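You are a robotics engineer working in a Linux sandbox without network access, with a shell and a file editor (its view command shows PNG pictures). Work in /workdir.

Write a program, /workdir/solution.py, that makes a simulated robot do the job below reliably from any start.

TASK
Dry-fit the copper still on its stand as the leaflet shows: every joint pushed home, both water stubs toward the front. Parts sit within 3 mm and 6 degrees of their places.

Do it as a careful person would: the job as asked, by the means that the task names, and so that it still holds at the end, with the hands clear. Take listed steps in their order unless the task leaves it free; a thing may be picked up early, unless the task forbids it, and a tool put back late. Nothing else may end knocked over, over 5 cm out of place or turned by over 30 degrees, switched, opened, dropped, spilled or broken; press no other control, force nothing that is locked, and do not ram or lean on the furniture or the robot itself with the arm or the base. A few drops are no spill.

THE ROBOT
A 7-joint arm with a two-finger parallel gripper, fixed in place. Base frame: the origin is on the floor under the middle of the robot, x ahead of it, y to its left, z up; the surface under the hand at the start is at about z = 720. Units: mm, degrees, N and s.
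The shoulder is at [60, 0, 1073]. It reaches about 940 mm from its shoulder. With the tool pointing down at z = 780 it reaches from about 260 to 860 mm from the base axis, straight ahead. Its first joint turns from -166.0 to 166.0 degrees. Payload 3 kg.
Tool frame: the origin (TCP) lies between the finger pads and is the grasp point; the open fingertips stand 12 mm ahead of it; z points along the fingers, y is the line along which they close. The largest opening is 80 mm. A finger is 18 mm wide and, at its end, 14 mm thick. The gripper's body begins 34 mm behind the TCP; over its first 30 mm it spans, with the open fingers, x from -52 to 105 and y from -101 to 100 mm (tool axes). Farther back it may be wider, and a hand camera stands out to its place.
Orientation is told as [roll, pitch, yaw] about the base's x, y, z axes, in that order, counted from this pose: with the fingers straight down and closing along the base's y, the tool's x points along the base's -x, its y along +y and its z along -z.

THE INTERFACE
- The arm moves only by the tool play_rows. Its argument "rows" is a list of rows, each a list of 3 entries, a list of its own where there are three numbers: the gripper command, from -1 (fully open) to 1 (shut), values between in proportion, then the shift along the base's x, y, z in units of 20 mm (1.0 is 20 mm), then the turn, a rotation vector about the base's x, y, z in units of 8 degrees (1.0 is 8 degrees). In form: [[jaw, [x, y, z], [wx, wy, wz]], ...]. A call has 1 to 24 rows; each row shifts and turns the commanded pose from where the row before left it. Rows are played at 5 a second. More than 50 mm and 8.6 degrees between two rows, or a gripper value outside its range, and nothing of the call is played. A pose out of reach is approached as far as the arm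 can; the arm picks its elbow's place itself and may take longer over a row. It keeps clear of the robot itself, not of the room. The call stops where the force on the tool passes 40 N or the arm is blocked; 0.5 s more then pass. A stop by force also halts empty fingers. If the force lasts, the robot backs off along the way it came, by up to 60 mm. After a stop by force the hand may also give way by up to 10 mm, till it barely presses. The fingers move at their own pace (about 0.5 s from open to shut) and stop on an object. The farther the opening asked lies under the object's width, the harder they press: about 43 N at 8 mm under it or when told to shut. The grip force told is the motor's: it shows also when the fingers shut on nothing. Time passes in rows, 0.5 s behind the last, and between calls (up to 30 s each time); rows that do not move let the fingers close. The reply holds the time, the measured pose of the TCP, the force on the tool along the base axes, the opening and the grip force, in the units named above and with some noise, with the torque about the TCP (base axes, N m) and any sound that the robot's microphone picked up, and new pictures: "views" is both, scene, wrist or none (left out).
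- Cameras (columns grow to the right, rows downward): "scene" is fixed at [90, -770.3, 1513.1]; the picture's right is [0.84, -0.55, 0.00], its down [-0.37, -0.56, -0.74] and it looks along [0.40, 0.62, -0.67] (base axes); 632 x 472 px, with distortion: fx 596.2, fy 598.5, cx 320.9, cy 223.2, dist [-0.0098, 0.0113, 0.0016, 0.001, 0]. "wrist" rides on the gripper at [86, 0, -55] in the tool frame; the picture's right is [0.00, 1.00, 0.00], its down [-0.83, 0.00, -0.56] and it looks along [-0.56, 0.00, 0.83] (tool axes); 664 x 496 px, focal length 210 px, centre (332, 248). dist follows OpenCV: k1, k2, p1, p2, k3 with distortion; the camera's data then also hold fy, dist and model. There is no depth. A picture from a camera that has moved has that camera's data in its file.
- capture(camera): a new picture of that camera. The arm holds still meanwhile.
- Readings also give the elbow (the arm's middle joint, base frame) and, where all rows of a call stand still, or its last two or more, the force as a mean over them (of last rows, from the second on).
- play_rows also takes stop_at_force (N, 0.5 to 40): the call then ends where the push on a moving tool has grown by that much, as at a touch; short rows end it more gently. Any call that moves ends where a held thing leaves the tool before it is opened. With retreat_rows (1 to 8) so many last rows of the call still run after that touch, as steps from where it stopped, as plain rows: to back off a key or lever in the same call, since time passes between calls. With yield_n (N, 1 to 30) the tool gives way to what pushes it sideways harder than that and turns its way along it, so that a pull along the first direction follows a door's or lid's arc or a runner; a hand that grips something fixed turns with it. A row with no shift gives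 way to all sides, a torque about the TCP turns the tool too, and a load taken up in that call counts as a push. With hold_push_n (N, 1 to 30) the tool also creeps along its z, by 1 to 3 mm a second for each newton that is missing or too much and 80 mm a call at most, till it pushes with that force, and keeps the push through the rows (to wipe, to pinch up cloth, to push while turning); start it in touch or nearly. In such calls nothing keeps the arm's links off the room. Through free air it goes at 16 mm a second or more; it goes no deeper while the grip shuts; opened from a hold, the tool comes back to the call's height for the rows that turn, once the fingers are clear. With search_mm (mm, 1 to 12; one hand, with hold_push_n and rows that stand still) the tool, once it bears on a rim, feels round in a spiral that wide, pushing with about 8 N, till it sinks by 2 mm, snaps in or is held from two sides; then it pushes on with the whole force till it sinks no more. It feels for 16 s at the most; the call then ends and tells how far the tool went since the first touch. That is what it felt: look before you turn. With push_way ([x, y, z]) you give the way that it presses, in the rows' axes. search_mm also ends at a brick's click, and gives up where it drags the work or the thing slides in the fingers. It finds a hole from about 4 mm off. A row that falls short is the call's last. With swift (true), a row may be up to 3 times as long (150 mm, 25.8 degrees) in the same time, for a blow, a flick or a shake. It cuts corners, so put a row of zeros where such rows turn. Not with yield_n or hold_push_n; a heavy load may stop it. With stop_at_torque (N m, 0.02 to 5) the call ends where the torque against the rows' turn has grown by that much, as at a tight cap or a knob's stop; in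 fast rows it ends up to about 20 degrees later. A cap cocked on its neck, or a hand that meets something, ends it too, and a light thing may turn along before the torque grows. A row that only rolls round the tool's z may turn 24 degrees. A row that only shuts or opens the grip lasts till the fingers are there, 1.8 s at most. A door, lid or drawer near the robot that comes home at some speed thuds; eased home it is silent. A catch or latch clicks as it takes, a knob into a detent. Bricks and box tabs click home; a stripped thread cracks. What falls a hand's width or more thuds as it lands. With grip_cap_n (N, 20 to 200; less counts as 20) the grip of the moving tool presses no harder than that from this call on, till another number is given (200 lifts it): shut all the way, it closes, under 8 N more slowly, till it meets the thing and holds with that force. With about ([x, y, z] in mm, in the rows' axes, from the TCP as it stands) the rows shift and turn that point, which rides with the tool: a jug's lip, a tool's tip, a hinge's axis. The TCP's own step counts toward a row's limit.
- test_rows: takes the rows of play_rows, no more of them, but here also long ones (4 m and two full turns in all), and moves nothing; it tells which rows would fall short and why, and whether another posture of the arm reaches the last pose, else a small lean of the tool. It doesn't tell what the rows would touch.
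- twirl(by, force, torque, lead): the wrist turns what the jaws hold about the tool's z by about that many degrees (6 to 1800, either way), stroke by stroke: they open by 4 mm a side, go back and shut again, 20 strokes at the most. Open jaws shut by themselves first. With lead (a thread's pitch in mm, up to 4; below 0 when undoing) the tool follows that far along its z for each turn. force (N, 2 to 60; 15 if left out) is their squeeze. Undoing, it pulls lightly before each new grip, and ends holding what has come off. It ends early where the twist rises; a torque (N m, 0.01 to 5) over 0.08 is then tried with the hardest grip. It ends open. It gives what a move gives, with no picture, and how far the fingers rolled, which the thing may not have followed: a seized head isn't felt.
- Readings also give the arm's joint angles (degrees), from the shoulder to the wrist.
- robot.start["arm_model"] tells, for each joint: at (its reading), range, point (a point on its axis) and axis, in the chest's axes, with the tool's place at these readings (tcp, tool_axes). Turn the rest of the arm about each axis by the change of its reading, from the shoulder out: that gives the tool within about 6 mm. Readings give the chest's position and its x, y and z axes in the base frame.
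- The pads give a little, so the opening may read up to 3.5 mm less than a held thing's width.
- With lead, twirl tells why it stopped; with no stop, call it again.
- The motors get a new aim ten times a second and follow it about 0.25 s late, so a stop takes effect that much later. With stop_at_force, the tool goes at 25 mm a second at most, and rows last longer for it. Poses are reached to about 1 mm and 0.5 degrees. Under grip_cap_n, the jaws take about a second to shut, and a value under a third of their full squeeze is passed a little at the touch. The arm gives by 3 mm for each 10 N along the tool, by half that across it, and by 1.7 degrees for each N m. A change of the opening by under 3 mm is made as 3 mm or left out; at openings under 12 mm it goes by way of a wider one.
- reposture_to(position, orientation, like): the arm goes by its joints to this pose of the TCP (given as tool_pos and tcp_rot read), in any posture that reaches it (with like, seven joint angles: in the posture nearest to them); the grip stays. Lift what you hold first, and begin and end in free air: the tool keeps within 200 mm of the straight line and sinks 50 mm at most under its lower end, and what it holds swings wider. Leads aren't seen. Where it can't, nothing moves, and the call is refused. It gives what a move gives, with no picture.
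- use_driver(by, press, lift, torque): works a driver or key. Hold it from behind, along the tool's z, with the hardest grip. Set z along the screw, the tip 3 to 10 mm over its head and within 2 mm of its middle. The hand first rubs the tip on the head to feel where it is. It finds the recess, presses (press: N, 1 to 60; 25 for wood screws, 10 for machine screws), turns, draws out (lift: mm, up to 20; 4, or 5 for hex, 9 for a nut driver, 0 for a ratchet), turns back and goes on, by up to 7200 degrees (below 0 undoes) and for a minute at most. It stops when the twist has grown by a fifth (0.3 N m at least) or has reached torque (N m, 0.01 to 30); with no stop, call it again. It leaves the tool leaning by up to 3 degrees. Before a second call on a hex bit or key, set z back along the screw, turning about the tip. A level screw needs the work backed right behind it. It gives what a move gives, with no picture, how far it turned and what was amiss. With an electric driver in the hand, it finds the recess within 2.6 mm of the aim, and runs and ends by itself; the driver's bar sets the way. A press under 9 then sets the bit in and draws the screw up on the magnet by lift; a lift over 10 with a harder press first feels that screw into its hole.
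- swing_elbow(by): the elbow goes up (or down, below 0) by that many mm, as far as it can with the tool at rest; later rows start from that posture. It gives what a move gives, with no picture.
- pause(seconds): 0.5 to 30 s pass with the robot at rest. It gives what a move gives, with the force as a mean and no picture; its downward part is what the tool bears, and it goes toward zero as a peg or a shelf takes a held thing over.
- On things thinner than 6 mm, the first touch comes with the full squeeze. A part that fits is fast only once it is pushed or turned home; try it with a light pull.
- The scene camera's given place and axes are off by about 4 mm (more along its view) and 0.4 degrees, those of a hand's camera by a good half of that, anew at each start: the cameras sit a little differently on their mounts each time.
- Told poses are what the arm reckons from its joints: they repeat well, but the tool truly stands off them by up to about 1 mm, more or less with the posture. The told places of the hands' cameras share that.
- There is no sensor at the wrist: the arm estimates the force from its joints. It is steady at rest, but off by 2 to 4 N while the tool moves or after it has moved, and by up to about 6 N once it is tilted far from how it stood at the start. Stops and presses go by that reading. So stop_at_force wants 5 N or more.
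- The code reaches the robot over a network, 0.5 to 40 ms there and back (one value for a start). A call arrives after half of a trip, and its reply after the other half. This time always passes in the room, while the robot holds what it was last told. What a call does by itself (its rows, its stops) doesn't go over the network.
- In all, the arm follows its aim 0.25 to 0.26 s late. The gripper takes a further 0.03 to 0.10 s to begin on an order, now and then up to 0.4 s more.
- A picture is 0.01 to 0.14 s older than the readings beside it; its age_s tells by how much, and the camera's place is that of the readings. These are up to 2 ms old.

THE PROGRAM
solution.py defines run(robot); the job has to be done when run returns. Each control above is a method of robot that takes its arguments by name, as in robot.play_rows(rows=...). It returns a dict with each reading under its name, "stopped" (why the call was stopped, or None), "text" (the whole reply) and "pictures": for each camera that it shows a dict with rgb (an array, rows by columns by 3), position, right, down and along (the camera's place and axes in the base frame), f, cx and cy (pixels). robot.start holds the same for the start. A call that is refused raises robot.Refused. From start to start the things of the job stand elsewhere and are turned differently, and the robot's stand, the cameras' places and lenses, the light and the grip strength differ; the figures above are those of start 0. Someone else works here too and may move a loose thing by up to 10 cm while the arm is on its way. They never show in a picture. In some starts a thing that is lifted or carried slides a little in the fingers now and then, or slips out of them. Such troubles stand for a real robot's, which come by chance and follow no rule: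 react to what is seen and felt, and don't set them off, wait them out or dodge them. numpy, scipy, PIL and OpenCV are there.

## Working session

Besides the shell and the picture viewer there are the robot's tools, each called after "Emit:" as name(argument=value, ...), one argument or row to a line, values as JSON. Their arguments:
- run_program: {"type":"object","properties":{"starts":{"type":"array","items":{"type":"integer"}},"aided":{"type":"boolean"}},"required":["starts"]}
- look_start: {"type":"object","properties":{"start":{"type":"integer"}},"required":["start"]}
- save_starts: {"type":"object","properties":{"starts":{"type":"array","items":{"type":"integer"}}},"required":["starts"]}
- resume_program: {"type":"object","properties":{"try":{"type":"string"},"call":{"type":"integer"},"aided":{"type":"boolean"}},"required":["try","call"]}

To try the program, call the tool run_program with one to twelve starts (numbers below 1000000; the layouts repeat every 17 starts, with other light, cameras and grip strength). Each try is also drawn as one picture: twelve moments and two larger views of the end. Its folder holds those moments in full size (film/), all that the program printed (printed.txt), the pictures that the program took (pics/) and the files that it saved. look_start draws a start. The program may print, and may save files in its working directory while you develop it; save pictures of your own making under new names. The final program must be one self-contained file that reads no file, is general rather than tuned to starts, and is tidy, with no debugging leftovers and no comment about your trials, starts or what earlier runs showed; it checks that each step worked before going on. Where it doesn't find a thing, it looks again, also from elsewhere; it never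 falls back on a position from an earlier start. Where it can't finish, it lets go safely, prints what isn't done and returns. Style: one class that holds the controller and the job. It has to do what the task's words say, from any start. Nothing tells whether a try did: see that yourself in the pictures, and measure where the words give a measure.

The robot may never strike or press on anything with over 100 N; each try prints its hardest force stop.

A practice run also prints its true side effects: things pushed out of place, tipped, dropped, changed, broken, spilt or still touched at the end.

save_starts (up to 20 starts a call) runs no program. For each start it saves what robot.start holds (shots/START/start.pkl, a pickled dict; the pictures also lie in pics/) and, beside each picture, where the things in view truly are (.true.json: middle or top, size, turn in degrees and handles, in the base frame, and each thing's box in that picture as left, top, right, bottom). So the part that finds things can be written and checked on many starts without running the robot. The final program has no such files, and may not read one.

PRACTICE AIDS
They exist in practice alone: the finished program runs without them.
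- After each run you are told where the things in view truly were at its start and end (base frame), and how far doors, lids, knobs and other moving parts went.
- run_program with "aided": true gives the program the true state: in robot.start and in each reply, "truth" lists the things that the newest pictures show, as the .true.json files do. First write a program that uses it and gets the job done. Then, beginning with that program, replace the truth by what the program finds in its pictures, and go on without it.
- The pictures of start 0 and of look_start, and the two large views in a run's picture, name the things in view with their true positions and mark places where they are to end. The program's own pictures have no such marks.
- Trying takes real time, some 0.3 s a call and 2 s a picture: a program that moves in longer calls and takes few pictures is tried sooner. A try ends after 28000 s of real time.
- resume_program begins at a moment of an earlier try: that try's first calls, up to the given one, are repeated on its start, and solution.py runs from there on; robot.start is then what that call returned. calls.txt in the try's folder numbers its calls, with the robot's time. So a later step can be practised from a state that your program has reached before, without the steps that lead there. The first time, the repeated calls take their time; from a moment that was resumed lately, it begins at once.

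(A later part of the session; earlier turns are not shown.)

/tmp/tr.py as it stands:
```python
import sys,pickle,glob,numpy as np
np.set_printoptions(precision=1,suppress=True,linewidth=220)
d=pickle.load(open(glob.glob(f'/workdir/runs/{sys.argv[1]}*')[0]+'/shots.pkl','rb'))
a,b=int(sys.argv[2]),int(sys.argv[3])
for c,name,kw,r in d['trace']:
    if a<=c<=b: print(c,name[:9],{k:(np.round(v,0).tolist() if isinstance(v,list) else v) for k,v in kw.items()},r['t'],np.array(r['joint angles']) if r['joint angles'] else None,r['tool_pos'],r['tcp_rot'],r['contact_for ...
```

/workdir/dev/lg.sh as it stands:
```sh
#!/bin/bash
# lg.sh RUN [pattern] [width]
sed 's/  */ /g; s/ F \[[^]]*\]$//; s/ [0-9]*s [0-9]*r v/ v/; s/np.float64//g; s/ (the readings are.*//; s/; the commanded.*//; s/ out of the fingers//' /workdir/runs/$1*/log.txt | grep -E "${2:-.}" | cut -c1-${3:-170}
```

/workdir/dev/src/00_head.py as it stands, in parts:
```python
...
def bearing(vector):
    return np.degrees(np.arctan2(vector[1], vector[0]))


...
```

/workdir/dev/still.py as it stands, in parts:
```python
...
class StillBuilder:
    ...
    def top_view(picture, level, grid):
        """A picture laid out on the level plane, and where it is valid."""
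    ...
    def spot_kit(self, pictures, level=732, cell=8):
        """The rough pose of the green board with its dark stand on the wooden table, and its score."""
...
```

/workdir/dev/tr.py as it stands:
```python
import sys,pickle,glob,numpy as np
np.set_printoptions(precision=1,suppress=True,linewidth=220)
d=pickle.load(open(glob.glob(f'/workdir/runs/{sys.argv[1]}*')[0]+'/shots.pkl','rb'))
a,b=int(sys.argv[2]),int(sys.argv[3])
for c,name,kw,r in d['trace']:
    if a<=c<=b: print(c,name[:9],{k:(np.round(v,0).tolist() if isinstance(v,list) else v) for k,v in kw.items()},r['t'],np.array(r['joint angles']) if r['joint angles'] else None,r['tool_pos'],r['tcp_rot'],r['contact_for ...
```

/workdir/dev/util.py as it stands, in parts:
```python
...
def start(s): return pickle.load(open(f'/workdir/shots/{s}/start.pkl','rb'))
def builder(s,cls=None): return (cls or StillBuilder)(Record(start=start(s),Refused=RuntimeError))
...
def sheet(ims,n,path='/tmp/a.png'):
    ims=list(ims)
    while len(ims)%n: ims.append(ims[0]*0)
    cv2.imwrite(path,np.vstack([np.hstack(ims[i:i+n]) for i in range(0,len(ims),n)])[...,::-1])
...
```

Emit:
run_program(
  starts=[133,134,135,136,137,138,139,140],
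  aided=true,
)

```text
start 133: the program ran to its end; ended at 303 s after 211 calls; force stops 0; side effects: none; picture: runs/021_start133/film.png
truly, at the start (base frame, mm): riveted copper boiler middle [293.0, 726.0, 774.0], turned 142.0 degrees; vapour cone middle [141.0, 613.0, 760.0], turned -173.0 degrees; still collar middle [421.0, 590.0, 745.0], turned -45.0 degrees; still cap middle [354.0, 523.0, 745.0], turned -45.0 degrees; column tube middle [717.0, 462.0, 742.0], turned 142.0 degrees; column reducer middle [310.0, 587.0, 766.0], turned 157.0 degrees; copper stub middle [766.0, 100.0, 755.0], turned -31.0 degrees; long condenser pipe middle [788.0, 237.0, 869.0], turned -45.0 degrees; jacket tee middle [673.0, 232.0, 761.0], turned -45.0 degrees; water jacket middle [841.0, 184.0, 792.0], turned -45.0 degrees; jacket tee middle [771.0, 309.0, 761.0], turned 94.0 degrees; copper stub middle [626.0, 152.0, 748.0], turned -45.0 degrees; copper stub middle [675.0, 103.0, 748.0], turned -45.0 degrees; swan neck middle [487.0, 165.0, 744.0], turned 155.0 degrees; still stand middle [527.0, 392.0, 772.0], turned -45.0 degrees; still kit board middle [502.0, 368.0, 751.0], turned -45.0 degrees
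truly, at the end (base frame, mm): riveted copper boiler middle [489.0, 432.0, 784.0], turned -45.0 degrees; vapour cone middle [141.0, 613.0, 760.0], turned -173.0 degrees; still collar middle [421.0, 590.0, 745.0], turned -45.0 degrees; still cap middle [354.0, 523.0, 745.0], turned -45.0 degrees; column tube middle [717.0, 462.0, 742.0], turned 142.0 degrees; column reducer middle [310.0, 587.0, 766.0], turned 157.0 degrees; copper stub middle [766.0, 100.0, 755.0], turned -31.0 degrees; jacket tee middle [771.0, 309.0, 761.0], turned 94.0 degrees; copper stub middle [626.0, 152.0, 748.0], turned -45.0 degrees; copper stub middle [675.0, 103.0, 748.0], turned -45.0 degrees; swan neck middle [487.0, 165.0, 744.0], turned 155.0 degrees; still stand middle [527.0, 392.0, 772.0], turned -45.0 degrees; still kit board middle [502.0, 368.0, 751.0], turned -45.0 degrees; yellow polishing cloth middle [782.0, 523.0, 735.0], its own corners [[747.0, 528.0, 722.0], [820.0, 425.0, 731.0], [837.0, 476.0, 721.0], [761.0, 669.0, 721.0]], 31% lying open; still leaflet middle [493.0, 805.0, 853.0], turned -42.0 degrees
fitted 1 t 303.0 real 421 pics 43

start 134: the program ran to its end; ended at 187 s after 137 calls; force stops 0; side effects: none; picture: runs/021_start134/film.png
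truly, at the start (base frame, mm): riveted copper boiler middle [286.0, 658.0, 774.0], turned -18.0 degrees; vapour cone middle [75.0, 555.0, 756.0], turned -100.0 degrees; still collar middle [385.0, 555.0, 745.0], turned -45.0 degrees; still cap middle [318.0, 488.0, 745.0], turned -45.0 degrees; column tube middle [380.0, 279.0, 772.0], turned 141.0 degrees; column reducer middle [184.0, 441.0, 766.0], turned -69.0 degrees; copper stub middle [728.0, 100.0, 755.0], turned -55.0 degrees; long condenser pipe middle [753.0, 202.0, 869.0], turned -45.0 degrees; jacket tee middle [638.0, 197.0, 761.0], turned -45.0 degrees; water jacket middle [806.0, 148.0, 792.0], turned -45.0 degrees; jacket tee middle [864.0, 64.0, 732.0], turned 43.0 degrees; copper stub middle [590.0, 117.0, 748.0], turned -45.0 degrees; copper stub middle [640.0, 67.0, 748.0], turned -45.0 degrees; swan neck middle [471.0, 180.0, 749.0], turned 162.0 degrees; still kit board middle [467.0, 332.0, 751.0], turned -45.0 degrees; still stand middle [491.0, 357.0, 772.0], turned -45.0 degrees
truly, at the end (base frame, mm): riveted copper boiler middle [452.0, 396.0, 784.0], turned -44.0 degrees; vapour cone middle [75.0, 555.0, 756.0], turned -100.0 degrees; still collar middle [385.0, 555.0, 745.0], turned -45.0 degrees; still cap middle [318.0, 488.0, 745.0], turned -45.0 degrees; column tube middle [380.0, 279.0, 772.0], turned 141.0 degrees; column reducer middle [184.0, 441.0, 766.0], turned -69.0 degrees; copper stub middle [728.0, 100.0, 755.0], turned -55.0 degrees; jacket tee middle [864.0, 64.0, 732.0], turned 43.0 degrees; copper stub middle [590.0, 117.0, 748.0], turned -45.0 degrees; copper stub middle [640.0, 67.0, 748.0], turned -45.0 degrees; swan neck middle [471.0, 180.0, 749.0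], turned 162.0 degrees; still stand middle [491.0, 357.0, 772.0], turned -45.0 degrees; still kit board middle [467.0, 332.0, 751.0], turned -45.0 degrees; yellow polishing cloth middle [745.0, 485.0, 738.0], its own corners [[718.0, 473.0, 721.0], [782.0, 388.0, 732.0], [801.0, 439.0, 721.0], [726.0, 634.0, 721.0]], 31% lying open; still leaflet middle [492.0, 767.0, 853.0], turned -41.0 degrees
fitted 1 t 186.8 real 290 pics 30

start 135: the program ran to its end; ended at 191 s after 139 calls; force stops 0; side effects: none; picture: runs/021_start135/film.png
truly, at the start (base frame, mm): riveted copper boiler middle [120.0, 683.0, 774.0], turned -45.0 degrees; vapour cone middle [-12.0, 609.0, 758.0], turned -52.0 degrees; still collar middle [279.0, 590.0, 745.0], turned -45.0 degrees; still cap middle [212.0, 523.0, 745.0], turned -45.0 degrees; column tube middle [380.0, 170.0, 772.0], turned 60.0 degrees; column reducer middle [148.0, 460.0, 766.0], turned -45.0 degrees; copper stub middle [628.0, 106.0, 755.0], turned 102.0 degrees; long condenser pipe middle [647.0, 237.0, 869.0], turned -45.0 degrees; jacket tee middle [532.0, 232.0, 761.0], turned -45.0 degrees; water jacket middle [700.0, 184.0, 792.0], turned -45.0 degrees; jacket tee middle [568.0, 47.0, 761.0], turned -123.0 degrees; copper stub middle [484.0, 152.0, 748.0], turned -45.0 degrees; copper stub middle [534.0, 103.0, 748.0], turned -45.0 degrees; swan neck middle [238.0, 361.0, 749.0], turned -62.0 degrees; still stand middle [385.0, 392.0, 772.0], turned -45.0 degrees; still kit board middle [361.0, 368.0, 751.0], turned -45.0 degrees
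truly, at the end (base frame, mm): riveted copper boiler middle [347.0, 431.0, 784.0], turned -44.0 degrees; vapour cone middle [-12.0, 609.0, 758.0], turned -52.0 degrees; still collar middle [279.0, 590.0, 745.0], turned -45.0 degrees; still cap middle [212.0, 523.0, 745.0], turned -45.0 degrees; column tube middle [380.0, 170.0, 772.0], turned 60.0 degrees; column reducer middle [149.0, 460.0, 766.0], turned -45.0 degrees; long condenser pipe middle [647.0, 237.0, 869.0], turned -45.0 degrees; jacket tee middle [532.0, 232.0, 761.0], turned -45.0 degrees; water jacket middle [700.0, 184.0, 792.0], turned -45.0 degrees; jacket tee middle [568.0, 47.0, 761.0], turned -123.0 degrees; swan neck middle [238.0, 361.0, 749.0], turned -62.0 degrees; still stand middle [385.0, 392.0, 772.0], turned -45.0 degrees; still kit board middle [361.0, 368.0, 751.0], turned -45.0 degrees; yellow polishing cloth middle [639.0, 521.0, 738.0], its own corners [[611.0, 509.0, 721.0], [676.0, 423.0, 732.0], [695.0, 475.0, 721.0], [619.0, 669.0, 721.0]], 31% lying open; still leaflet middle [411.0, 803.0, 853.0], turned -46.0 degrees
fitted 1 t 191.1 real 283 pics 30

start 136: the program ran to its end; ended at 311 s after 222 calls; force stops 0; side effects: none; picture: runs/021_start136/film.png
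truly, at the start (base frame, mm): riveted copper boiler middle [579.0, 306.0, 774.0], turned 149.0 degrees; vapour cone middle [339.0, 268.0, 761.0], turned 165.0 degrees; still collar middle [565.0, 120.0, 745.0], turned -90.0 degrees; still cap middle [470.0, 120.0, 745.0], turned -90.0 degrees; column tube middle [344.0, -240.0, 772.0], turned -65.0 degrees; column reducer middle [380.0, 120.0, 766.0], turned -90.0 degrees; copper stub middle [491.0, -435.0, 755.0], turned -170.0 degrees; long condenser pipe middle [575.0, -390.0, 869.0], turned -90.0 degrees; jacket tee middle [490.0, -312.0, 761.0], turned -90.0 degrees; water jacket middle [575.0, -465.0, 792.0], turned -90.0 degrees; jacket tee middle [589.0, -544.0, 749.0], turned -28.0 degrees; copper stub middle [400.0, -335.0, 748.0], turned -90.0 degrees; copper stub middle [400.0, -405.0, 748.0], turned -90.0 degrees; swan neck middle [359.0, -20.0, 749.0], turned 75.0 degrees; still stand middle [500.0, -95.0, 772.0], turned -90.0 degrees; still kit board middle [465.0, -95.0, 751.0], turned -90.0 degrees
truly, at the end (base frame, mm): riveted copper boiler middle [499.0, -39.0, 784.0], turned -88.0 degrees; vapour cone middle [339.0, 268.0, 761.0], turned 165.0 degrees; still cap middle [470.0, 120.0, 745.0], turned -90.0 degrees; column tube middle [344.0, -240.0, 772.0], turned -65.0 degrees; column reducer middle [380.0, 120.0, 766.0], turned -90.0 degrees; copper stub middle [491.0, -435.0, 755.0], turned -170.0 degrees; long condenser pipe middle [575.0, -390.0, 869.0], turned -90.0 degrees; jacket tee middle [490.0, -312.0, 761.0], turned -90.0 degrees; water jacket middle [575.0, -465.0, 792.0], turned -90.0 degrees; jacket tee middle [589.0, -544.0, 749.0], turned -28.0 degrees; copper stub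 middle [400.0, -335.0, 748.0], turned -90.0 degrees; copper stub middle [400.0, -405.0, 748.0], turned -90.0 degrees; swan neck middle [359.0, -20.0, 749.0], turned 75.0 degrees; still stand middle [500.0, -95.0, 772.0], turned -90.0 degrees; still kit board middle [465.0, -95.0, 751.0], turned -90.0 degrees; yellow polishing cloth middle [770.0, -184.0, 738.0], its own corners [[742.0, -172.0, 721.0], [728.0, -279.0, 732.0], [777.0, -255.0, 721.0], [861.0, -64.0, 721.0]], 31% lying open
fitted 1 t 310.9 real 438 pics 47

start 137: the program ran to its end; ended at 193 s after 145 calls; force stops 0; side effects: none; picture: runs/021_start137/film.png
truly, at the start (base frame, mm): riveted copper boiler middle [209.0, 760.0, 774.0], turned 1.0 degrees; vapour cone middle [83.0, 623.0, 761.0], turned -79.0 degrees; still collar middle [315.0, 626.0, 745.0], turned -45.0 degrees; still cap middle [247.0, 559.0, 745.0], turned -45.0 degrees; column tube middle [428.0, 183.0, 772.0], turned -81.0 degrees; column reducer middle [184.0, 495.0, 766.0], turned -45.0 degrees; copper stub middle [679.0, 163.0, 755.0], turned -45.0 degrees; long condenser pipe middle [682.0, 272.0, 869.0], turned -45.0 degrees; jacket tee middle [567.0, 267.0, 761.0], turned -45.0 degrees; water jacket middle [735.0, 219.0, 792.0], turned -45.0 degrees; jacket tee middle [621.0, 81.0, 761.0], turned -112.0 degrees; copper stub middle [520.0, 187.0, 748.0], turned -45.0 degrees; copper stub middle [569.0, 138.0, 748.0], turned -45.0 degrees; swan neck middle [255.0, 366.0, 749.0], turned 132.0 degrees; still stand middle [421.0, 428.0, 772.0], turned -45.0 degrees; still kit board middle [396.0, 403.0, 751.0], turned -45.0 degrees
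truly, at the end (base frame, mm): riveted copper boiler middle [381.0, 467.0, 784.0], turned -44.0 degrees; vapour cone middle [83.0, 623.0, 761.0], turned -80.0 degrees; still collar middle [315.0, 626.0, 745.0], turned -45.0 degrees; still cap middle [247.0, 559.0, 745.0], turned -45.0 degrees; column tube middle [428.0, 183.0, 772.0], turned -81.0 degrees; column reducer middle [184.0, 495.0, 766.0], turned -45.0 degrees; long condenser pipe middle [682.0, 272.0, 869.0], turned -45.0 degrees; copper stub middle [520.0, 187.0, 748.0], turned -45.0 degrees; copper stub middle [569.0, 138.0, 748.0], turned -45.0 degrees; swan neck middle [255.0, 366.0, 749.0], turned 132.0 degrees; still stand middle [421.0, 428.0, 772.0], turned -45.0 degrees; still kit board middle [396.0, 403.0, 751.0], turned -45.0 degrees; yellow polishing cloth middle [675.0, 556.0, 738.0], its own corners [[647.0, 544.0, 721.0], [712.0, 458.0, 732.0], [730.0, 510.0, 721.0], [655.0, 705.0, 721.0]], 31% lying open
fitted 1 t 193.0 real 293 pics 30

start 138: the program ran to its end; ended at 199 s after 148 calls; force stops 0; side effects: none; picture: runs/021_start138/film.png
truly, at the start (base frame, mm): riveted copper boiler middle [244.0, 739.0, 774.0], turned -45.0 degrees; vapour cone middle [120.0, 654.0, 761.0], turned 126.0 degrees; still collar middle [350.0, 661.0, 745.0], turned -45.0 degrees; still cap middle [283.0, 594.0, 745.0], turned -45.0 degrees; column tube middle [474.0, 272.0, 772.0], turned -144.0 degrees; column reducer middle [219.0, 530.0, 766.0], turned -45.0 degrees; copper stub middle [653.0, 165.0, 755.0], turned 157.0 degrees; long condenser pipe middle [718.0, 308.0, 869.0], turned -45.0 degrees; jacket tee middle [602.0, 303.0, 761.0], turned -45.0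 degrees; water jacket middle [771.0, 255.0, 792.0], turned -45.0 degrees; jacket tee middle [760.0, 133.0, 749.0], turned -166.0 degrees; copper stub middle [555.0, 223.0, 748.0], turned -45.0 degrees; copper stub middle [605.0, 173.0, 748.0], turned -45.0 degrees; swan neck middle [329.0, 385.0, 749.0], turned 134.0 degrees
truly, at the end (base frame, mm): riveted copper boiler middle [418.0, 502.0, 784.0], turned -47.0 degrees; vapour cone middle [120.0, 654.0, 761.0], turned 126.0 degrees; still collar middle [350.0, 661.0, 745.0], turned -45.0 degrees; still cap middle [283.0, 594.0, 745.0], turned -45.0 degrees; column tube middle [474.0, 272.0, 772.0], turned -144.0 degrees; column reducer middle [219.0, 530.0, 766.0], turned -45.0 degrees; copper stub middle [653.0, 165.0, 755.0], turned 157.0 degrees; jacket tee middle [602.0, 303.0, 761.0], turned -45.0 degrees; jacket tee middle [760.0, 133.0, 749.0], turned -166.0 degrees; copper stub middle [555.0, 223.0, 748.0], turned -45.0 degrees; copper stub middle [605.0, 173.0, 748.0], turned -45.0 degrees; swan neck middle [329.0, 385.0, 749.0], turned 133.0 degrees; still stand middle [456.0, 463.0, 772.0], turned -45.0 degrees; still kit board middle [431.0, 438.0, 751.0], turned -45.0 degrees; yellow polishing cloth middle [710.0, 591.0, 738.0], its own corners [[682.0, 579.0, 721.0], [747.0, 494.0, 732.0], [766.0, 546.0, 721.0], [690.0, 740.0, 721.0]], 31% lying open; still leaflet middle [418.0, 884.0, 853.0], turned -35.0 degrees
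fitted 1 t 199.0 real 305 pics 30

start 139: the program ran to its end; ended at 230 s after 166 calls; force stops 0; side effects: none; picture: runs/021_start139/film.png
truly, at the start (base frame, mm): riveted copper boiler middle [545.0, 454.0, 771.0], turned -118.0 degrees; vapour cone middle [335.0, 380.0, 759.0], turned 51.0 degrees; still collar middle [565.0, 220.0, 745.0], turned -90.0 degrees; still cap middle [470.0, 220.0, 745.0], turned -90.0 degrees; column tube middle [429.0, -175.0, 772.0], turned -94.0 degrees; column reducer middle [380.0, 220.0, 766.0], turned -90.0 degrees; copper stub middle [465.0, -356.0, 755.0], turned -35.0 degrees; long condenser pipe middle [575.0, -290.0, 869.0], turned -90.0 degrees; jacket tee middle [490.0, -212.0, 761.0], turned -90.0 degrees; water jacket middle [575.0, -365.0, 792.0], turned -90.0 degrees; jacket tee middle [656.0, -238.0, 749.0], turned 12.0 degrees; copper stub middle [400.0, -235.0, 748.0], turned -90.0 degrees; copper stub middle [400.0, -305.0, 748.0], turned -90.0 degrees; swan neck middle [315.0, -102.0, 744.0], turned 103.0 degrees; still stand middle [500.0, 5.0, 772.0], turned -90.0 degrees
truly, at the end (base frame, mm): riveted copper boiler middle [500.0, 61.0, 784.0], turned -90.0 degrees; vapour cone middle [335.0, 380.0, 759.0], turned 51.0 degrees; still collar middle [565.0, 220.0, 745.0], turned -90.0 degrees; still cap middle [470.0, 220.0, 745.0], turned -90.0 degrees; column tube middle [429.0, -175.0, 772.0], turned -94.0 degrees; column reducer middle [380.0, 220.0, 766.0], turned -90.0 degrees; copper stub middle [465.0, -356.0, 755.0], turned -35.0 degrees; jacket tee middle [490.0, -212.0, 761.0], turned -90.0 degrees; copper stub middle [400.0, -235.0, 748.0], turned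 -90.0 degrees; copper stub middle [400.0, -305.0, 748.0], turned -90.0 degrees; swan neck middle [315.0, -102.0, 744.0], turned 103.0 degrees; still stand middle [500.0, 5.0, 772.0], turned -90.0 degrees; still kit board middle [465.0, 5.0, 751.0], turned -90.0 degrees; yellow polishing cloth middle [770.0, -84.0, 738.0], its own corners [[742.0, -72.0, 721.0], [727.0, -179.0, 732.0], [777.0, -155.0, 721.0], [861.0, 36.0, 721.0]], 31% lying open; still leaflet middle [781.0, 308.0, 853.0], turned -78.0 degrees
fitted 1 t 229.6 real 347 pics 37

start 140: the program ran to its end; ended at 344 s after 257 calls; force stops 0; side effects: none; picture: runs/021_start140/film.png
truly, at the start (base frame, mm): riveted copper boiler middle [118.0, 750.0, 774.0], turned -148.0 degrees; vapour cone middle [-6.0, 622.0, 758.0], turned 14.0 degrees; still collar middle [279.0, 661.0, 745.0], turned -45.0 degrees; still cap middle [212.0, 594.0, 745.0], turned -45.0 degrees; column tube middle [642.0, 451.0, 740.0], turned 133.0 degrees; column reducer middle [148.0, 530.0, 766.0], turned -45.0 degrees; copper stub middle [616.0, 142.0, 755.0], turned -116.0 degrees; long condenser pipe middle [647.0, 308.0, 869.0], turned -45.0 degrees; jacket tee middle [532.0, 303.0, 761.0], turned -45.0 degrees; water jacket middle [700.0, 255.0, 792.0], turned -45.0 degrees; jacket tee middle [591.0, 214.0, 761.0], turned 23.0 degrees; copper stub middle [484.0, 223.0, 748.0], turned -45.0 degrees; copper stub middle [534.0, 173.0, 748.0], turned -45.0 degrees; swan neck middle [313.0, 291.0, 749.0], turned -29.0 degrees; still stand middle [385.0, 463.0, 772.0], turned -45.0 degrees; still kit board middle [361.0, 438.0, 751.0], turned -45.0 degrees
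truly, at the end (base frame, mm): riveted copper boiler middle [118.0, 750.0, 774.0], turned -148.0 degrees; vapour cone middle [-6.0, 622.0, 758.0], turned 14.0 degrees; still collar middle [279.0, 661.0, 745.0], turned -45.0 degrees; still cap middle [212.0, 594.0, 745.0], turned -45.0 degrees; column reducer middle [148.0, 530.0, 766.0], turned -45.0 degrees; copper stub middle [616.0, 142.0, 755.0], turned -116.0 degrees; long condenser pipe middle [647.0, 308.0, 869.0], turned -45.0 degrees; jacket tee middle [532.0, 303.0, 761.0], turned -45.0 degrees; jacket tee middle [591.0, 214.0, 761.0], turned 23.0 degrees; copper stub middle [484.0, 223.0, 748.0], turned -45.0 degrees; copper stub middle [534.0, 173.0, 748.0], turned -45.0 degrees; swan neck middle [313.0, 291.0, 749.0], turned -29.0 degrees
Not done: boiler, vapour cone, collar, cap, column tube, reducer, riser stub, condenser pipe, lower tee, lower water stub, water jacket, upper tee, upper water stub, swan neck (no place to look from)
fitted 0 t 343.8 real 439 pics 55
```

```bash
cd /workdir && for s in 133 134 135 136 137 138 139; do dev/lg.sh 021_start$s "seam|SETBACK|STRAY|STOP|SLID" 140; echo; done; dev/lg.sh 021_start140 . 140 | head -20; python3 dev/tr.py 021_start140 0 30
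```

```text
[131 v29] seam 1.52 48.08 | est-true [-0.33 0.37 0.8 ] yaw 51.0/-42 tilt 0/0.1
[170 v36] seam 1.01 -42.00 | est-true [-0.57 0.66 0.93] yaw -42.0/-132 tilt 0/0.0
[211 v43] seam 1.12 -44.10 | est-true [-0.49 0.62 0.83] yaw -45.0/-134 tilt 0/0.1

[99 v23] seam 1.47 -79.19 | est-true [-0.59 0.08 -0.02] yaw -78.0/-169 tilt 0/0.0
[137 v30] seam 1.89 -44.10 | est-true [-0.12 -0.01 -0.02] yaw -44.0/-134 tilt 0/0.1

[102 v23] seam 1.56 -77.00 | est-true [-0.12 0.23 0.47] yaw -75.0/-167 tilt 0/0.1
[139 v30] seam 1.49 -43.90 | est-true [0.21 0.38 0.47] yaw -44.0/-134 tilt 0/0.1

[106 v26] seam 0.40 100.05 | est-true [ 0.11 -0.08 0.28] yaw 119.0/10 tilt 0/0.0
[145 v33] seam 1.38 -69.80 | est-true [-0.24 0.12 0.34] yaw -72.0/-160 tilt 0/0.0
[168 v37] STRAYED glide [ 56. 15. -33. 148. 107. -20. -45.] [ 96. 30. -71. 158. 75. 0. -4.]
[185 v40] seam 1.47 265.80 | est-true [-0.45 0.26 0.35] yaw -92.0/176 tilt 0/0.0
[222 v47] seam 1.51 -88.20 | est-true [0.2 0.12 0.16] yaw -88.0/-178 tilt 0/0.1

[110 v23] seam 1.57 -28.98 | est-true [ 1.33 -0.99 1.38] yaw -29.0/-119 tilt 0/0.4
[145 v30] seam 0.96 -43.00 | est-true [ 0.11 -1.18 1.56] yaw -44.0/-133 tilt 0/0.4

[108 v23] seam 1.93 241.02 | est-true [-0.16 0.5 0.47] yaw -120.0/151 tilt 0/0.1
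[148 v30] seam 1.72 -47.10 | est-true [-0.26 -0.15 0.39] yaw -47.0/-137 tilt 0/0.1

[100 v23] seam 0.72 -6.18 | est-true [ 0.44 -0.22 0.68] yaw 77.0/-96 tilt 0/0.0
[129 v30] seam 1.47 -7.10 | est-true [-0.28 0.22 0.65] yaw -7.0/-97 tilt 0/0.1
[166 v37] seam 1.16 268.00 | est-true [-0.16 -0.18 0.6 ] yaw -90.0/178 tilt 0/0.1

[11 v3] SETBACK no place to look from
[30 v7] SETBACK no place to look from
[49 v11] SETBACK no place to look from
[67 v15] SETBACK no place to look from
[86 v19] SETBACK no place to look from
[105 v23] SETBACK no place to look from
[124 v27] SETBACK no place to look from
[143 v31] SETBACK no place to look from
[162 v35] SETBACK no place to look from
[181 v39] SETBACK no place to look from
[200 v43] SETBACK no place to look from
[219 v47] SETBACK no place to look from
[238 v51] SETBACK no place to look from
[257 v55] SETBACK no place to look from
TRUTH riveted copper boiler [118.0, 750.0, 774.0] -148.0 0 [732.0, 817.0]
TRUTH vapour cone [-6.0, 622.0, 758.0] 14.0 9 [719.0, 797.0]
TRUTH still collar [279.0, 661.0, 745.0] -45.0 0 [732.0, 758.0]
TRUTH still cap [212.0, 594.0, 745.0] -45.0 0 [732.0, 759.0]
TRUTH column tube [642.0, 451.0, 740.0] 133.0 90 [712.0, 769.0]
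TRUTH column reducer [148.0, 530.0, 766.0] -45.0 0 [732.0, 800.0]
1 play_rows {} 1.1 [ 48.   -5.7   1.1 122.4   0.1  63.4  49. ] [400.0, 391.8, 1089.8] [-0.1, 0.0, 0.0] [-1.9, 1.8, -0.6] 80.0 
2 play_rows {} 7.0 [ 70.8  20.8  25.8  92.6 -12.7  62.5  19.5] [32.1, 678.5, 1082.6] [-0.7, -6.9, 80.5] [-1.0, 3.0, 0.1] 80.0 
3 reposture {'position': [-342.0, 662.0, 1063.0], 'orientation': [-0.0, -13.0, 134.0], 'like': [105.0, 38.0, 23.0, 71.0, -13.0, 61.0, -7.0]} 8.8 [104.1  38.2  24.3  70.9 -13.7  61.1  -6.6] [-342.8, 661.5, 1063.4] [0.0, -12.9, 134.0] [-0.5, 2.2, 1.0] 80.0 
4 play_rows {} 9.5 [104.   38.   24.3  71.2 -13.7  60.9  -6.5] [-342.0, 661.3, 1063.0] [0.1, -13.0, 133.9] [-0.5, 2.3, 1.2] 80.0 
5 capture {'camera': 'wrist'} None None None None None None 
6 play_rows {} 11.7 [ 68.6  18.4  32.6  98.2   9.2  43.5 -41.7] [-66.2, 699.1, 1119.8] [0.0, -27.9, 134.1] [-3.1, 2.1, 1.6] 80.0 
7 play_rows {} 12.4 [ 68.7  18.4  32.5  98.2   9.   43.6 -41.5] [-66.2, 699.2, 1119.9] [0.0, -27.8, 134.1] [-3.0, 1.7, 0.2] 80.0 
8 capture {'camera': 'wrist'} None None None None None None 
9 play_rows {} 14.1 [ 77.3  35.7  19.7  71.   -0.8  49.2 -22.8] [22.1, 806.1, 1119.2] [0.2, -27.7, 114.0] [-1.0, 1.1, -1.3] 80.0 
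10 play_rows {} 14.8 [ 77.2  35.5  19.7  71.2  -0.8  49.  -22.8] [22.3, 805.9, 1119.5] [0.0, -27.8, 114.1] [-0.5, 1.4, -1.8] 80.0 
11 capture {'camera': 'wrist'} None None None None None None 
12 play_rows {} 15.6 [ 77.2  35.5  19.7  71.1  -0.8  49.1 -22.8] [22.0, 805.7, 1120.5] [0.0, -27.8, 114.1] [-0.9, 0.6, -2.3] 80.0 
13 play_rows {} 19.8 [ 41.2  -8.3  -3.4 109.6  -3.   69.6  -6.1] [499.7, 328.7, 1212.8] [-3.4, -8.8, 44.9] [-1.5, 1.4, 1.7] 80.0 
14 reposture {'position': [430.0, -0.0, 1200.0], 'orientation': [0.0, 0.0, 0.0], 'like': [6.0, -34.0, -5.0, 133.0, -3.0, 82.0, 3.0]} 21.8 [  6.  -34.5  -4.6 132.6  -2.5  81.7   2.6] [430.2, -0.3, 1200.1] [0.1, -0.1, 0.0] [-0.4, 1.2, -0.2] 80.0 
15 play_rows {} 22.5 [  6.  -34.5  -4.6 132.6  -2.6  81.7   2.5] [430.1, -0.4, 1200.1] [0.0, -0.1, 0.1] [-0.4, 1.2, 0.2] 80.0 
16 capture {'camera': 'wrist'} None None None None None None 
17 capture {'camera': 'wrist'} None None None None None None 
18 capture {'camera': 'scene'} None None None None None None 
19 play_rows {} 29.0 [ 37.3   4.3  32.1 100.2 -10.1  70.7  -1.3] [303.7, 552.7, 1174.6] [-7.7, -5.1, 73.8] [0.3, 1.4, -0.4] 80.0 
20 reposture {'position': [-186.0, 700.0, 1092.0], 'orientation': [-2.0, -11.0, 122.0], 'like': [94.0, 30.0, 20.0, 78.0, -12.0, 63.0, -6.0]} 31.3 [ 93.   30.3  22.   78.  -13.   62.9  -5.2] [-186.5, 699.7, 1092.0] [-2.6, -10.8, 121.5] [0.3, 0.6, -1.5] 80.0 
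21 play_rows {} 32.8 [102.6  38.6  26.6  70.9 -16.   61.4  -5.5] [-342.4, 661.7, 1063.6] [-0.3, -12.9, 133.9] [1.1, -0.3, -1.2] 80.0 
22 play_rows {} 33.5 [102.6  38.6  26.7  71.  -15.9  61.3  -5.5] [-342.2, 661.7, 1063.3] [-0.2, -12.9, 133.9] [0.7, -0.4, -1.3] 80.0 
23 capture {'camera': 'wrist'} None None None None None None 
24 reposture {'position': [-101.0, 700.0, 1114.0], 'orientation': [1.0, -26.0, 135.0], 'like': [83.0, 19.0, 19.0, 95.0, 12.0, 46.0, -41.0]} 35.4 [ 81.6  19.4  21.4  95.   11.4  46.1 -40.7] [-100.5, 700.4, 1113.9] [1.1, -26.1, 134.6] [-2.2, 2.3, 0.3] 80.0 
25 play_rows {} 36.3 [ 78.1  17.   21.7  98.1  14.4  44.  -45. ] [-66.0, 699.2, 1119.2] [-0.1, -28.0, 134.3] [-1.8, -0.5, 0.5] 80.0 
26 play_rows {} 37.0 [ 78.2  17.   21.6  98.1  14.3  44.  -44.9] [-65.9, 699.3, 1119.3] [-0.1, -28.0, 134.2] [-1.9, -0.3, 0.5] 80.0 
27 capture {'camera': 'wrist'} None None None None None None 
28 play_rows {} 38.6 [ 81.7  34.9  13.1  70.9   4.4  49.2 -25.3] [22.6, 806.1, 1119.9] [0.2, -27.8, 114.0] [-1.7, 1.8, -0.1] 80.0 
29 play_rows {} 39.4 [ 81.7  34.8  13.1  71.2   4.4  49.  -25.3] [22.5, 805.9, 1119.5] [0.1, -27.9, 114.1] [-1.5, 2.2, -0.7] 80.0 
30 capture {'camera': 'wrist'} None None None None None None 
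```

Emit:
save_starts(
  starts=[140],
)

```text
shots/140: start.pkl, pics/000_scene.true.json, pics/000_wrist.true.json
```

```bash
cd /workdir && ls shots | tr '\n' ' '; cat > /tmp/q.py <<'E'
import sys; sys.path.insert(0,'/workdir/dev')
from util import *
b=builder(140); P=b.robot.start['pictures']
kit,score=b.spot_kit(list(P.values())); print(kit[:3,3],bearing(kit[:3,0]),score)
for k in P: kit,score=b.spot_kit([P[k]]); print(k,kit[:3,3],bearing(kit[:3,0]),score)
grid = np.meshgrid(np.arange(-600, 1300, 4), np.arange(-1200, 1200, 4))
ims=[cv2.resize(p['rgb'],(800,600)) for p in P.values()]
T=[np.uint8(np.clip(b.top_view(p,732,grid)[0]*b.top_view(p,732,grid)[1][...,None],0,255))[::-1] for p in P.values()]
cv2.imwrite('/tmp/a.png',np.vstack([np.hstack(ims),np.hstack([np.pad(t,((0,0),(0,325),(0,0))) for t in T])])[...,::-1])
E
python3 /tmp/q.py
```

```text
0 1 10 11 12 13 14 140 15 16 2 3 4 5 6 7 8 9 [-144. 1104.  732.] 43.99999999999999 0.23795334
scene [408. 472. 732.] -43.99999999999999 0.26021546
wrist [384. 464. 732.] -43.99999999999999 0.2502144
```

View /tmp/a.png

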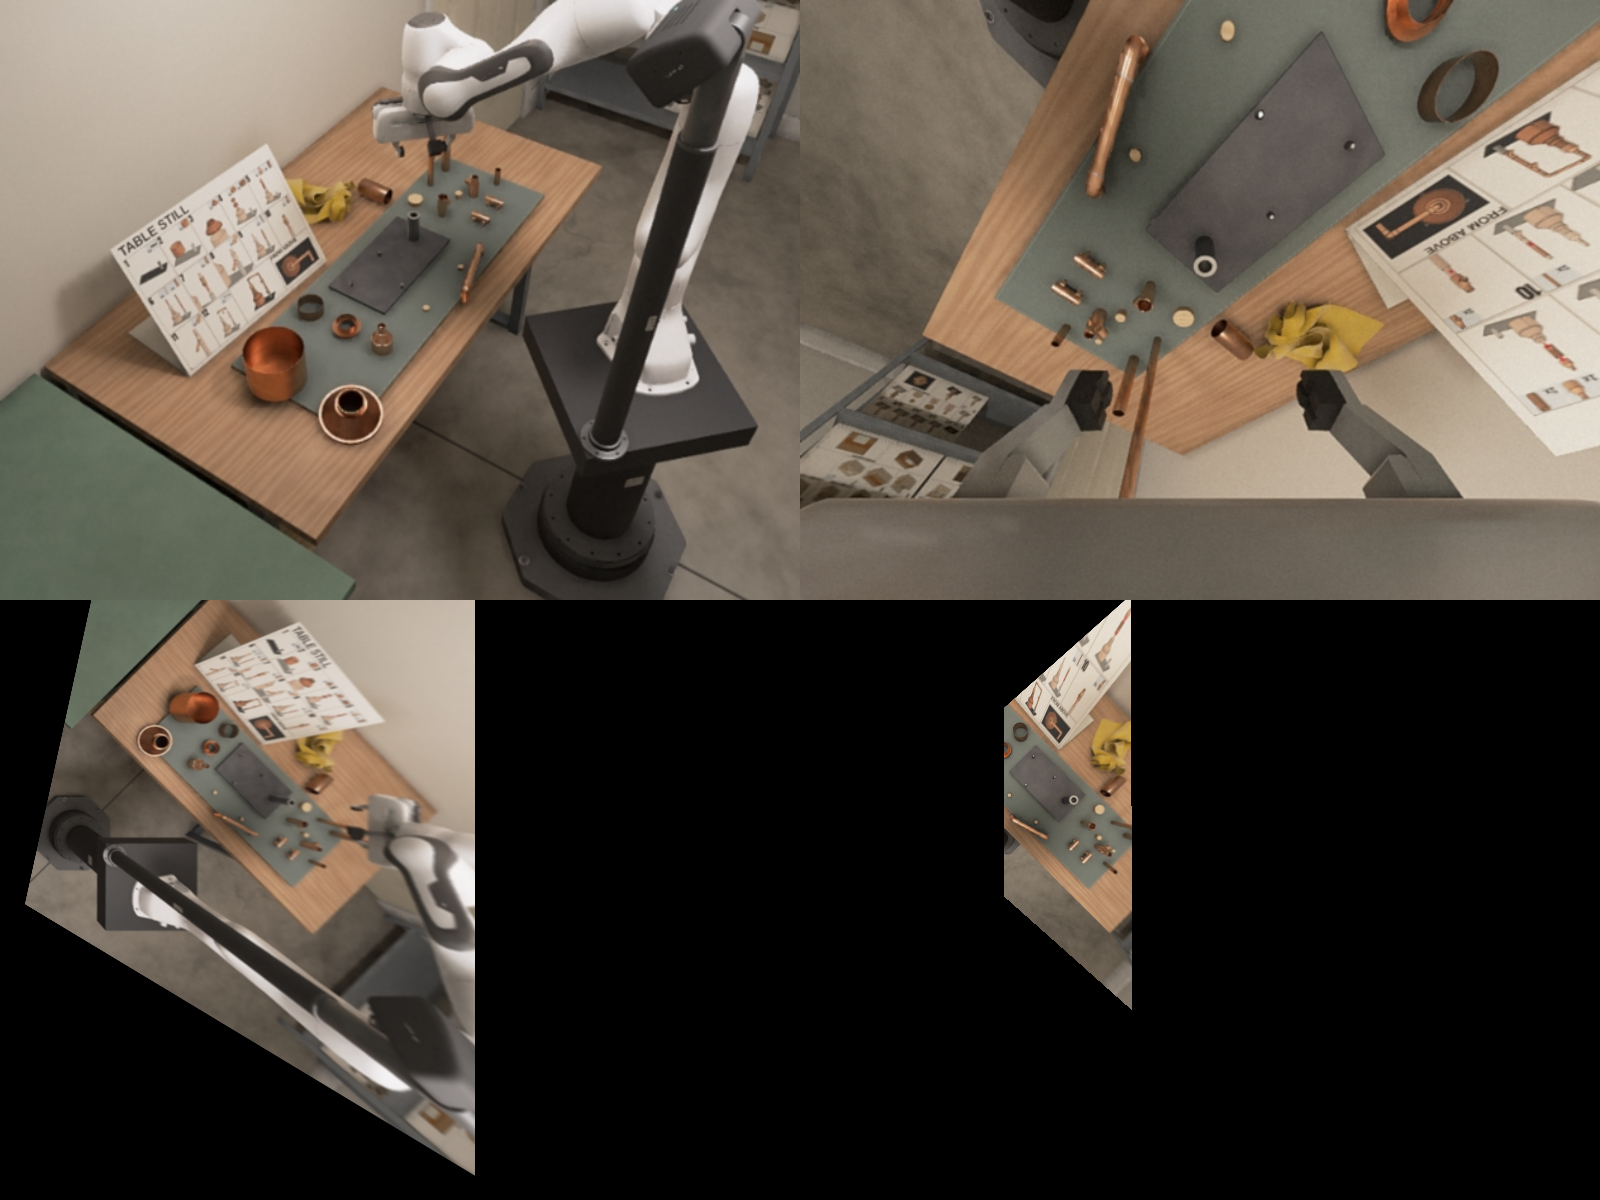

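Emit:
save_starts(
  starts=[1000,1001,1002,1003,1004,1005,1006,1007,1008,1009,1010,1011,1012,1013,1014,1015,1016,1017,1018,1019],
)

```text
shots/1000: start.pkl, pics/000_scene.true.json, pics/000_wrist.true.json
shots/1001: start.pkl, pics/000_scene.true.json, pics/000_wrist.true.json
shots/1002: start.pkl, pics/000_scene.true.json, pics/000_wrist.true.json
shots/1003: start.pkl, pics/000_scene.true.json, pics/000_wrist.true.json
shots/1004: start.pkl, pics/000_scene.true.json, pics/000_wrist.true.json
shots/1005: start.pkl, pics/000_scene.true.json, pics/000_wrist.true.json
shots/1006: start.pkl, pics/000_scene.true.json, pics/000_wrist.true.json
shots/1007: start.pkl, pics/000_scene.true.json, pics/000_wrist.true.json
shots/1008: start.pkl, pics/000_scene.true.json, pics/000_wrist.true.json
shots/1009: start.pkl, pics/000_scene.true.json, pics/000_wrist.true.json
shots/1010: start.pkl, pics/000_scene.true.json, pics/000_wrist.true.json
shots/1011: start.pkl, pics/000_scene.true.json, pics/000_wrist.true.json
shots/1012: start.pkl, pics/000_scene.true.json, pics/000_wrist.true.json
shots/1013: start.pkl, pics/000_scene.true.json, pics/000_wrist.true.json
shots/1014: start.pkl, pics/000_scene.true.json, pics/000_wrist.true.json
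shots/1015: start.pkl, pics/000_scene.true.json, pics/000_wrist.true.json
shots/1016: start.pkl, pics/000_scene.true.json, pics/000_wrist.true.json
shots/1017: start.pkl, pics/000_scene.true.json, pics/000_wrist.true.json
shots/1018: start.pkl, pics/000_scene.true.json, pics/000_wrist.true.json
shots/1019: start.pkl, pics/000_scene.true.json, pics/000_wrist.true.json
```

Emit:
save_starts(
  starts=[1020,1021,1022,1023,1024,1025,1026,1027,1028,1029,1030,1031,1032,1033,1034,1035,1036,1037,1038,1039],
)

```text
shots/1020: start.pkl, pics/000_scene.true.json, pics/000_wrist.true.json
shots/1021: start.pkl, pics/000_scene.true.json, pics/000_wrist.true.json
shots/1022: start.pkl, pics/000_scene.true.json, pics/000_wrist.true.json
shots/1023: start.pkl, pics/000_scene.true.json, pics/000_wrist.true.json
shots/1024: start.pkl, pics/000_scene.true.json, pics/000_wrist.true.json
shots/1025: start.pkl, pics/000_scene.true.json, pics/000_wrist.true.json
shots/1026: start.pkl, pics/000_scene.true.json, pics/000_wrist.true.json
shots/1027: start.pkl, pics/000_scene.true.json, pics/000_wrist.true.json
shots/1028: start.pkl, pics/000_scene.true.json, pics/000_wrist.true.json
shots/1029: start.pkl, pics/000_scene.true.json, pics/000_wrist.true.json
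shots/1030: start.pkl, pics/000_scene.true.json, pics/000_wrist.true.json
shots/1031: start.pkl, pics/000_scene.true.json, pics/000_wrist.true.json
shots/1032: start.pkl, pics/000_scene.true.json, pics/000_wrist.true.json
shots/1033: start.pkl, pics/000_scene.true.json, pics/000_wrist.true.json
shots/1034: start.pkl, pics/000_scene.true.json, pics/000_wrist.true.json
shots/1035: start.pkl, pics/000_scene.true.json, pics/000_wrist.true.json
shots/1036: start.pkl, pics/000_scene.true.json, pics/000_wrist.true.json
shots/1037: start.pkl, pics/000_scene.true.json, pics/000_wrist.true.json
shots/1038: start.pkl, pics/000_scene.true.json, pics/000_wrist.true.json
shots/1039: start.pkl, pics/000_scene.true.json, pics/000_wrist.true.json
```

```bash
cd /workdir && cat > /tmp/q.py <<'E'
import sys; sys.path.insert(0,'/workdir/dev')
from util import *
ims=[]
for s in list(range(1000,1020)):
    st=start(s); p=st['pictures']['scene']; im=cv2.resize(p['rgb'],(380,284)).copy()
    cv2.putText(im,f"{s} L{s%17} {np.round(p['position']).astype(int)}",(4,14),0,.45,(255,255,0),1); ims.append(im)
sheet(ims,5)
E
python3 /tmp/q.py
```

```text
(no output)
```

View /tmp/a.png

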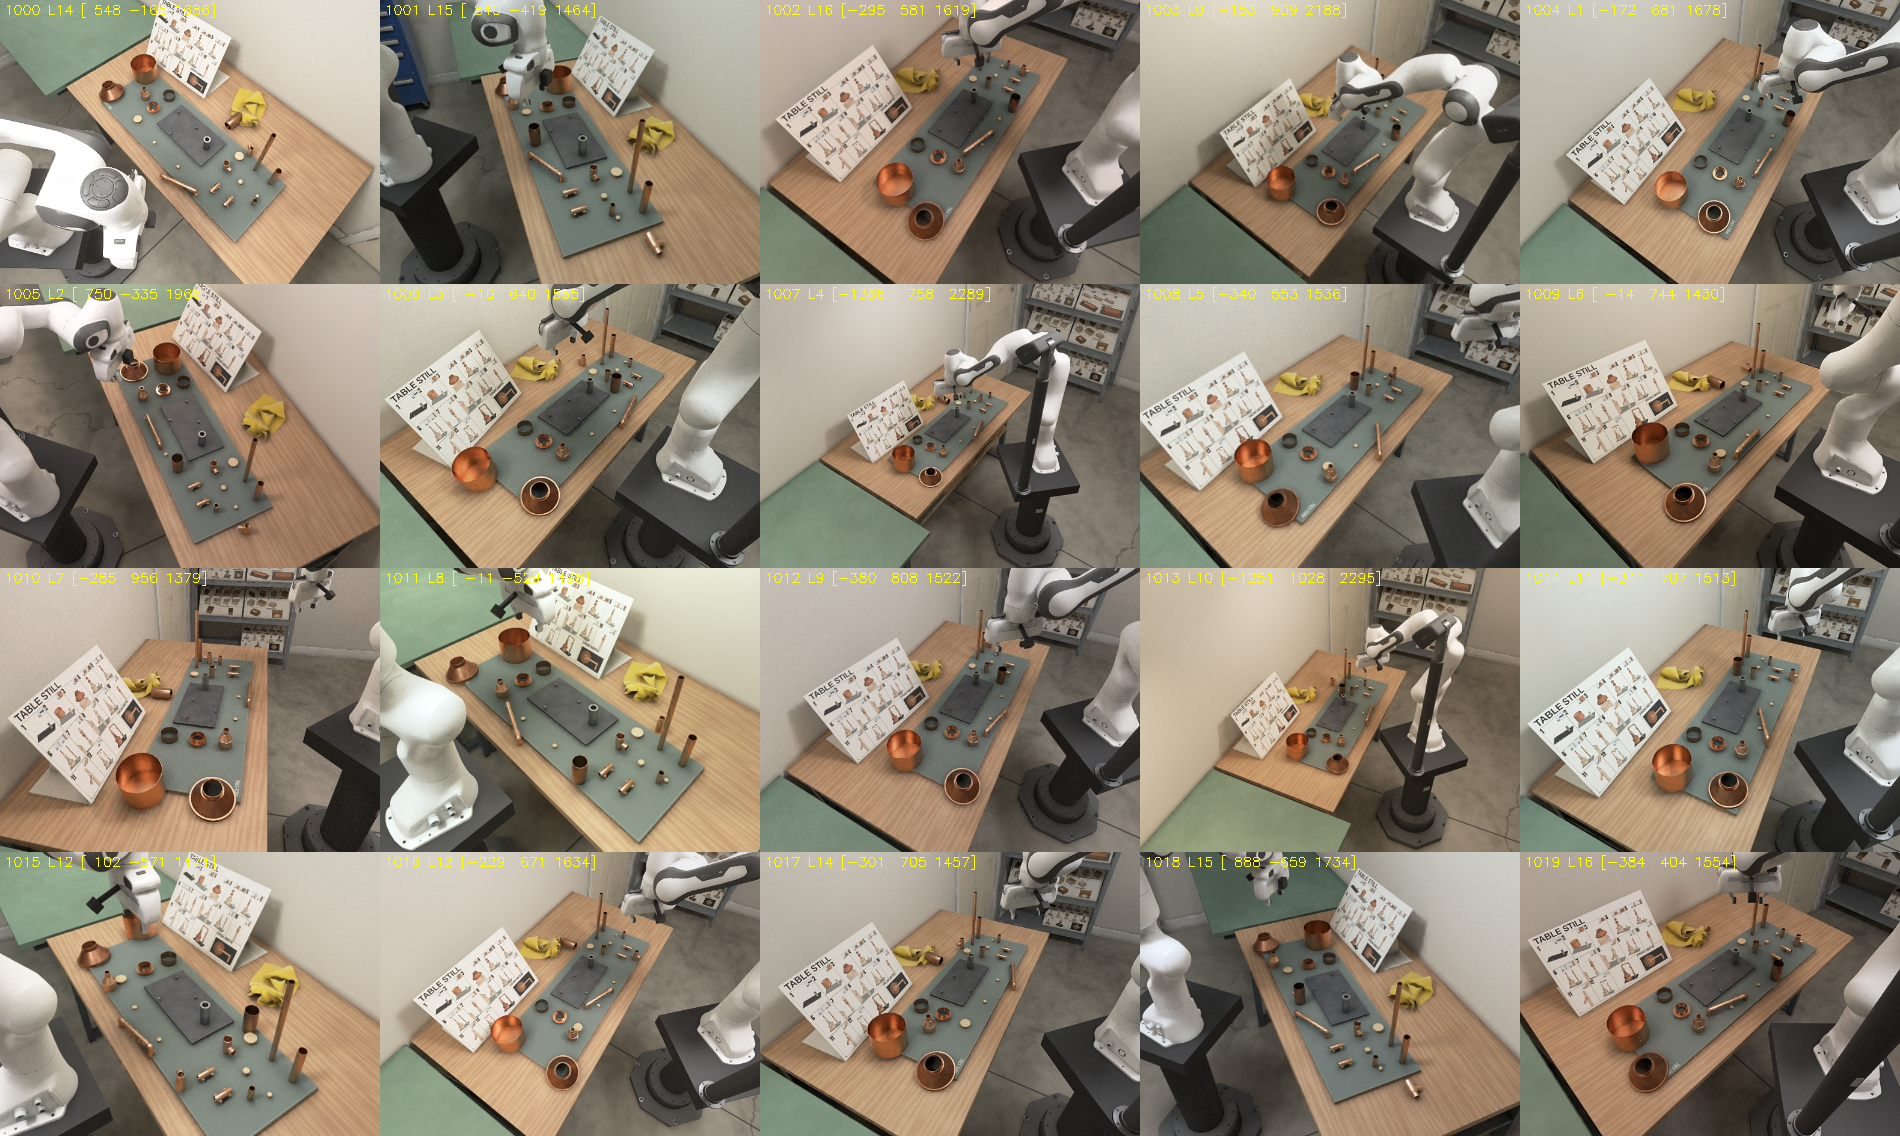

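```bash
cd /workdir && cat > /tmp/q.py <<'E'
import sys; sys.path.insert(0,'/workdir/dev')
from util import *
ims=[]
for s in (1003,1007,1013,140,1019,1002):
    b=builder(s); st=start(s); p=st['pictures']['scene']; im=cv2.resize(p['rgb'],None,fx=1,fy=1).copy(); print(s,b.shoulder,im.shape)
    R=np.c_[p['right'],p['down'],p['along']]
    def pr(P):
        l=(P-p['position'])@R; return l[:,:2]/l[:,2:]*(p['f'],p.get('fy',p['f']))+(p['cx'],p['cy'])
    P=b.shoulder+np.array([(-215,165,z) for z in range(-333,700,50)])
    for q in pr(P): cv2.circle(im,(int(q[0]),int(q[1])),2,(0,255,0),-1)
    ims.append(cv2.resize(im,(632,472)))
sheet(ims,3)
E
python3 /tmp/q.py
```

```text
1003 [  60.    -0.1 1073.3] (472, 632, 3)
1007 [  60.     0.2 1073. ] (472, 632, 3)
1013 [  60.    0. 1073.] (472, 632, 3)
140 [  59.8    0.1 1073.1] (472, 632, 3)
1019 [  60.     0.1 1073. ] (472, 632, 3)
1002 [  60.1    0.1 1073. ] (472, 632, 3)
```

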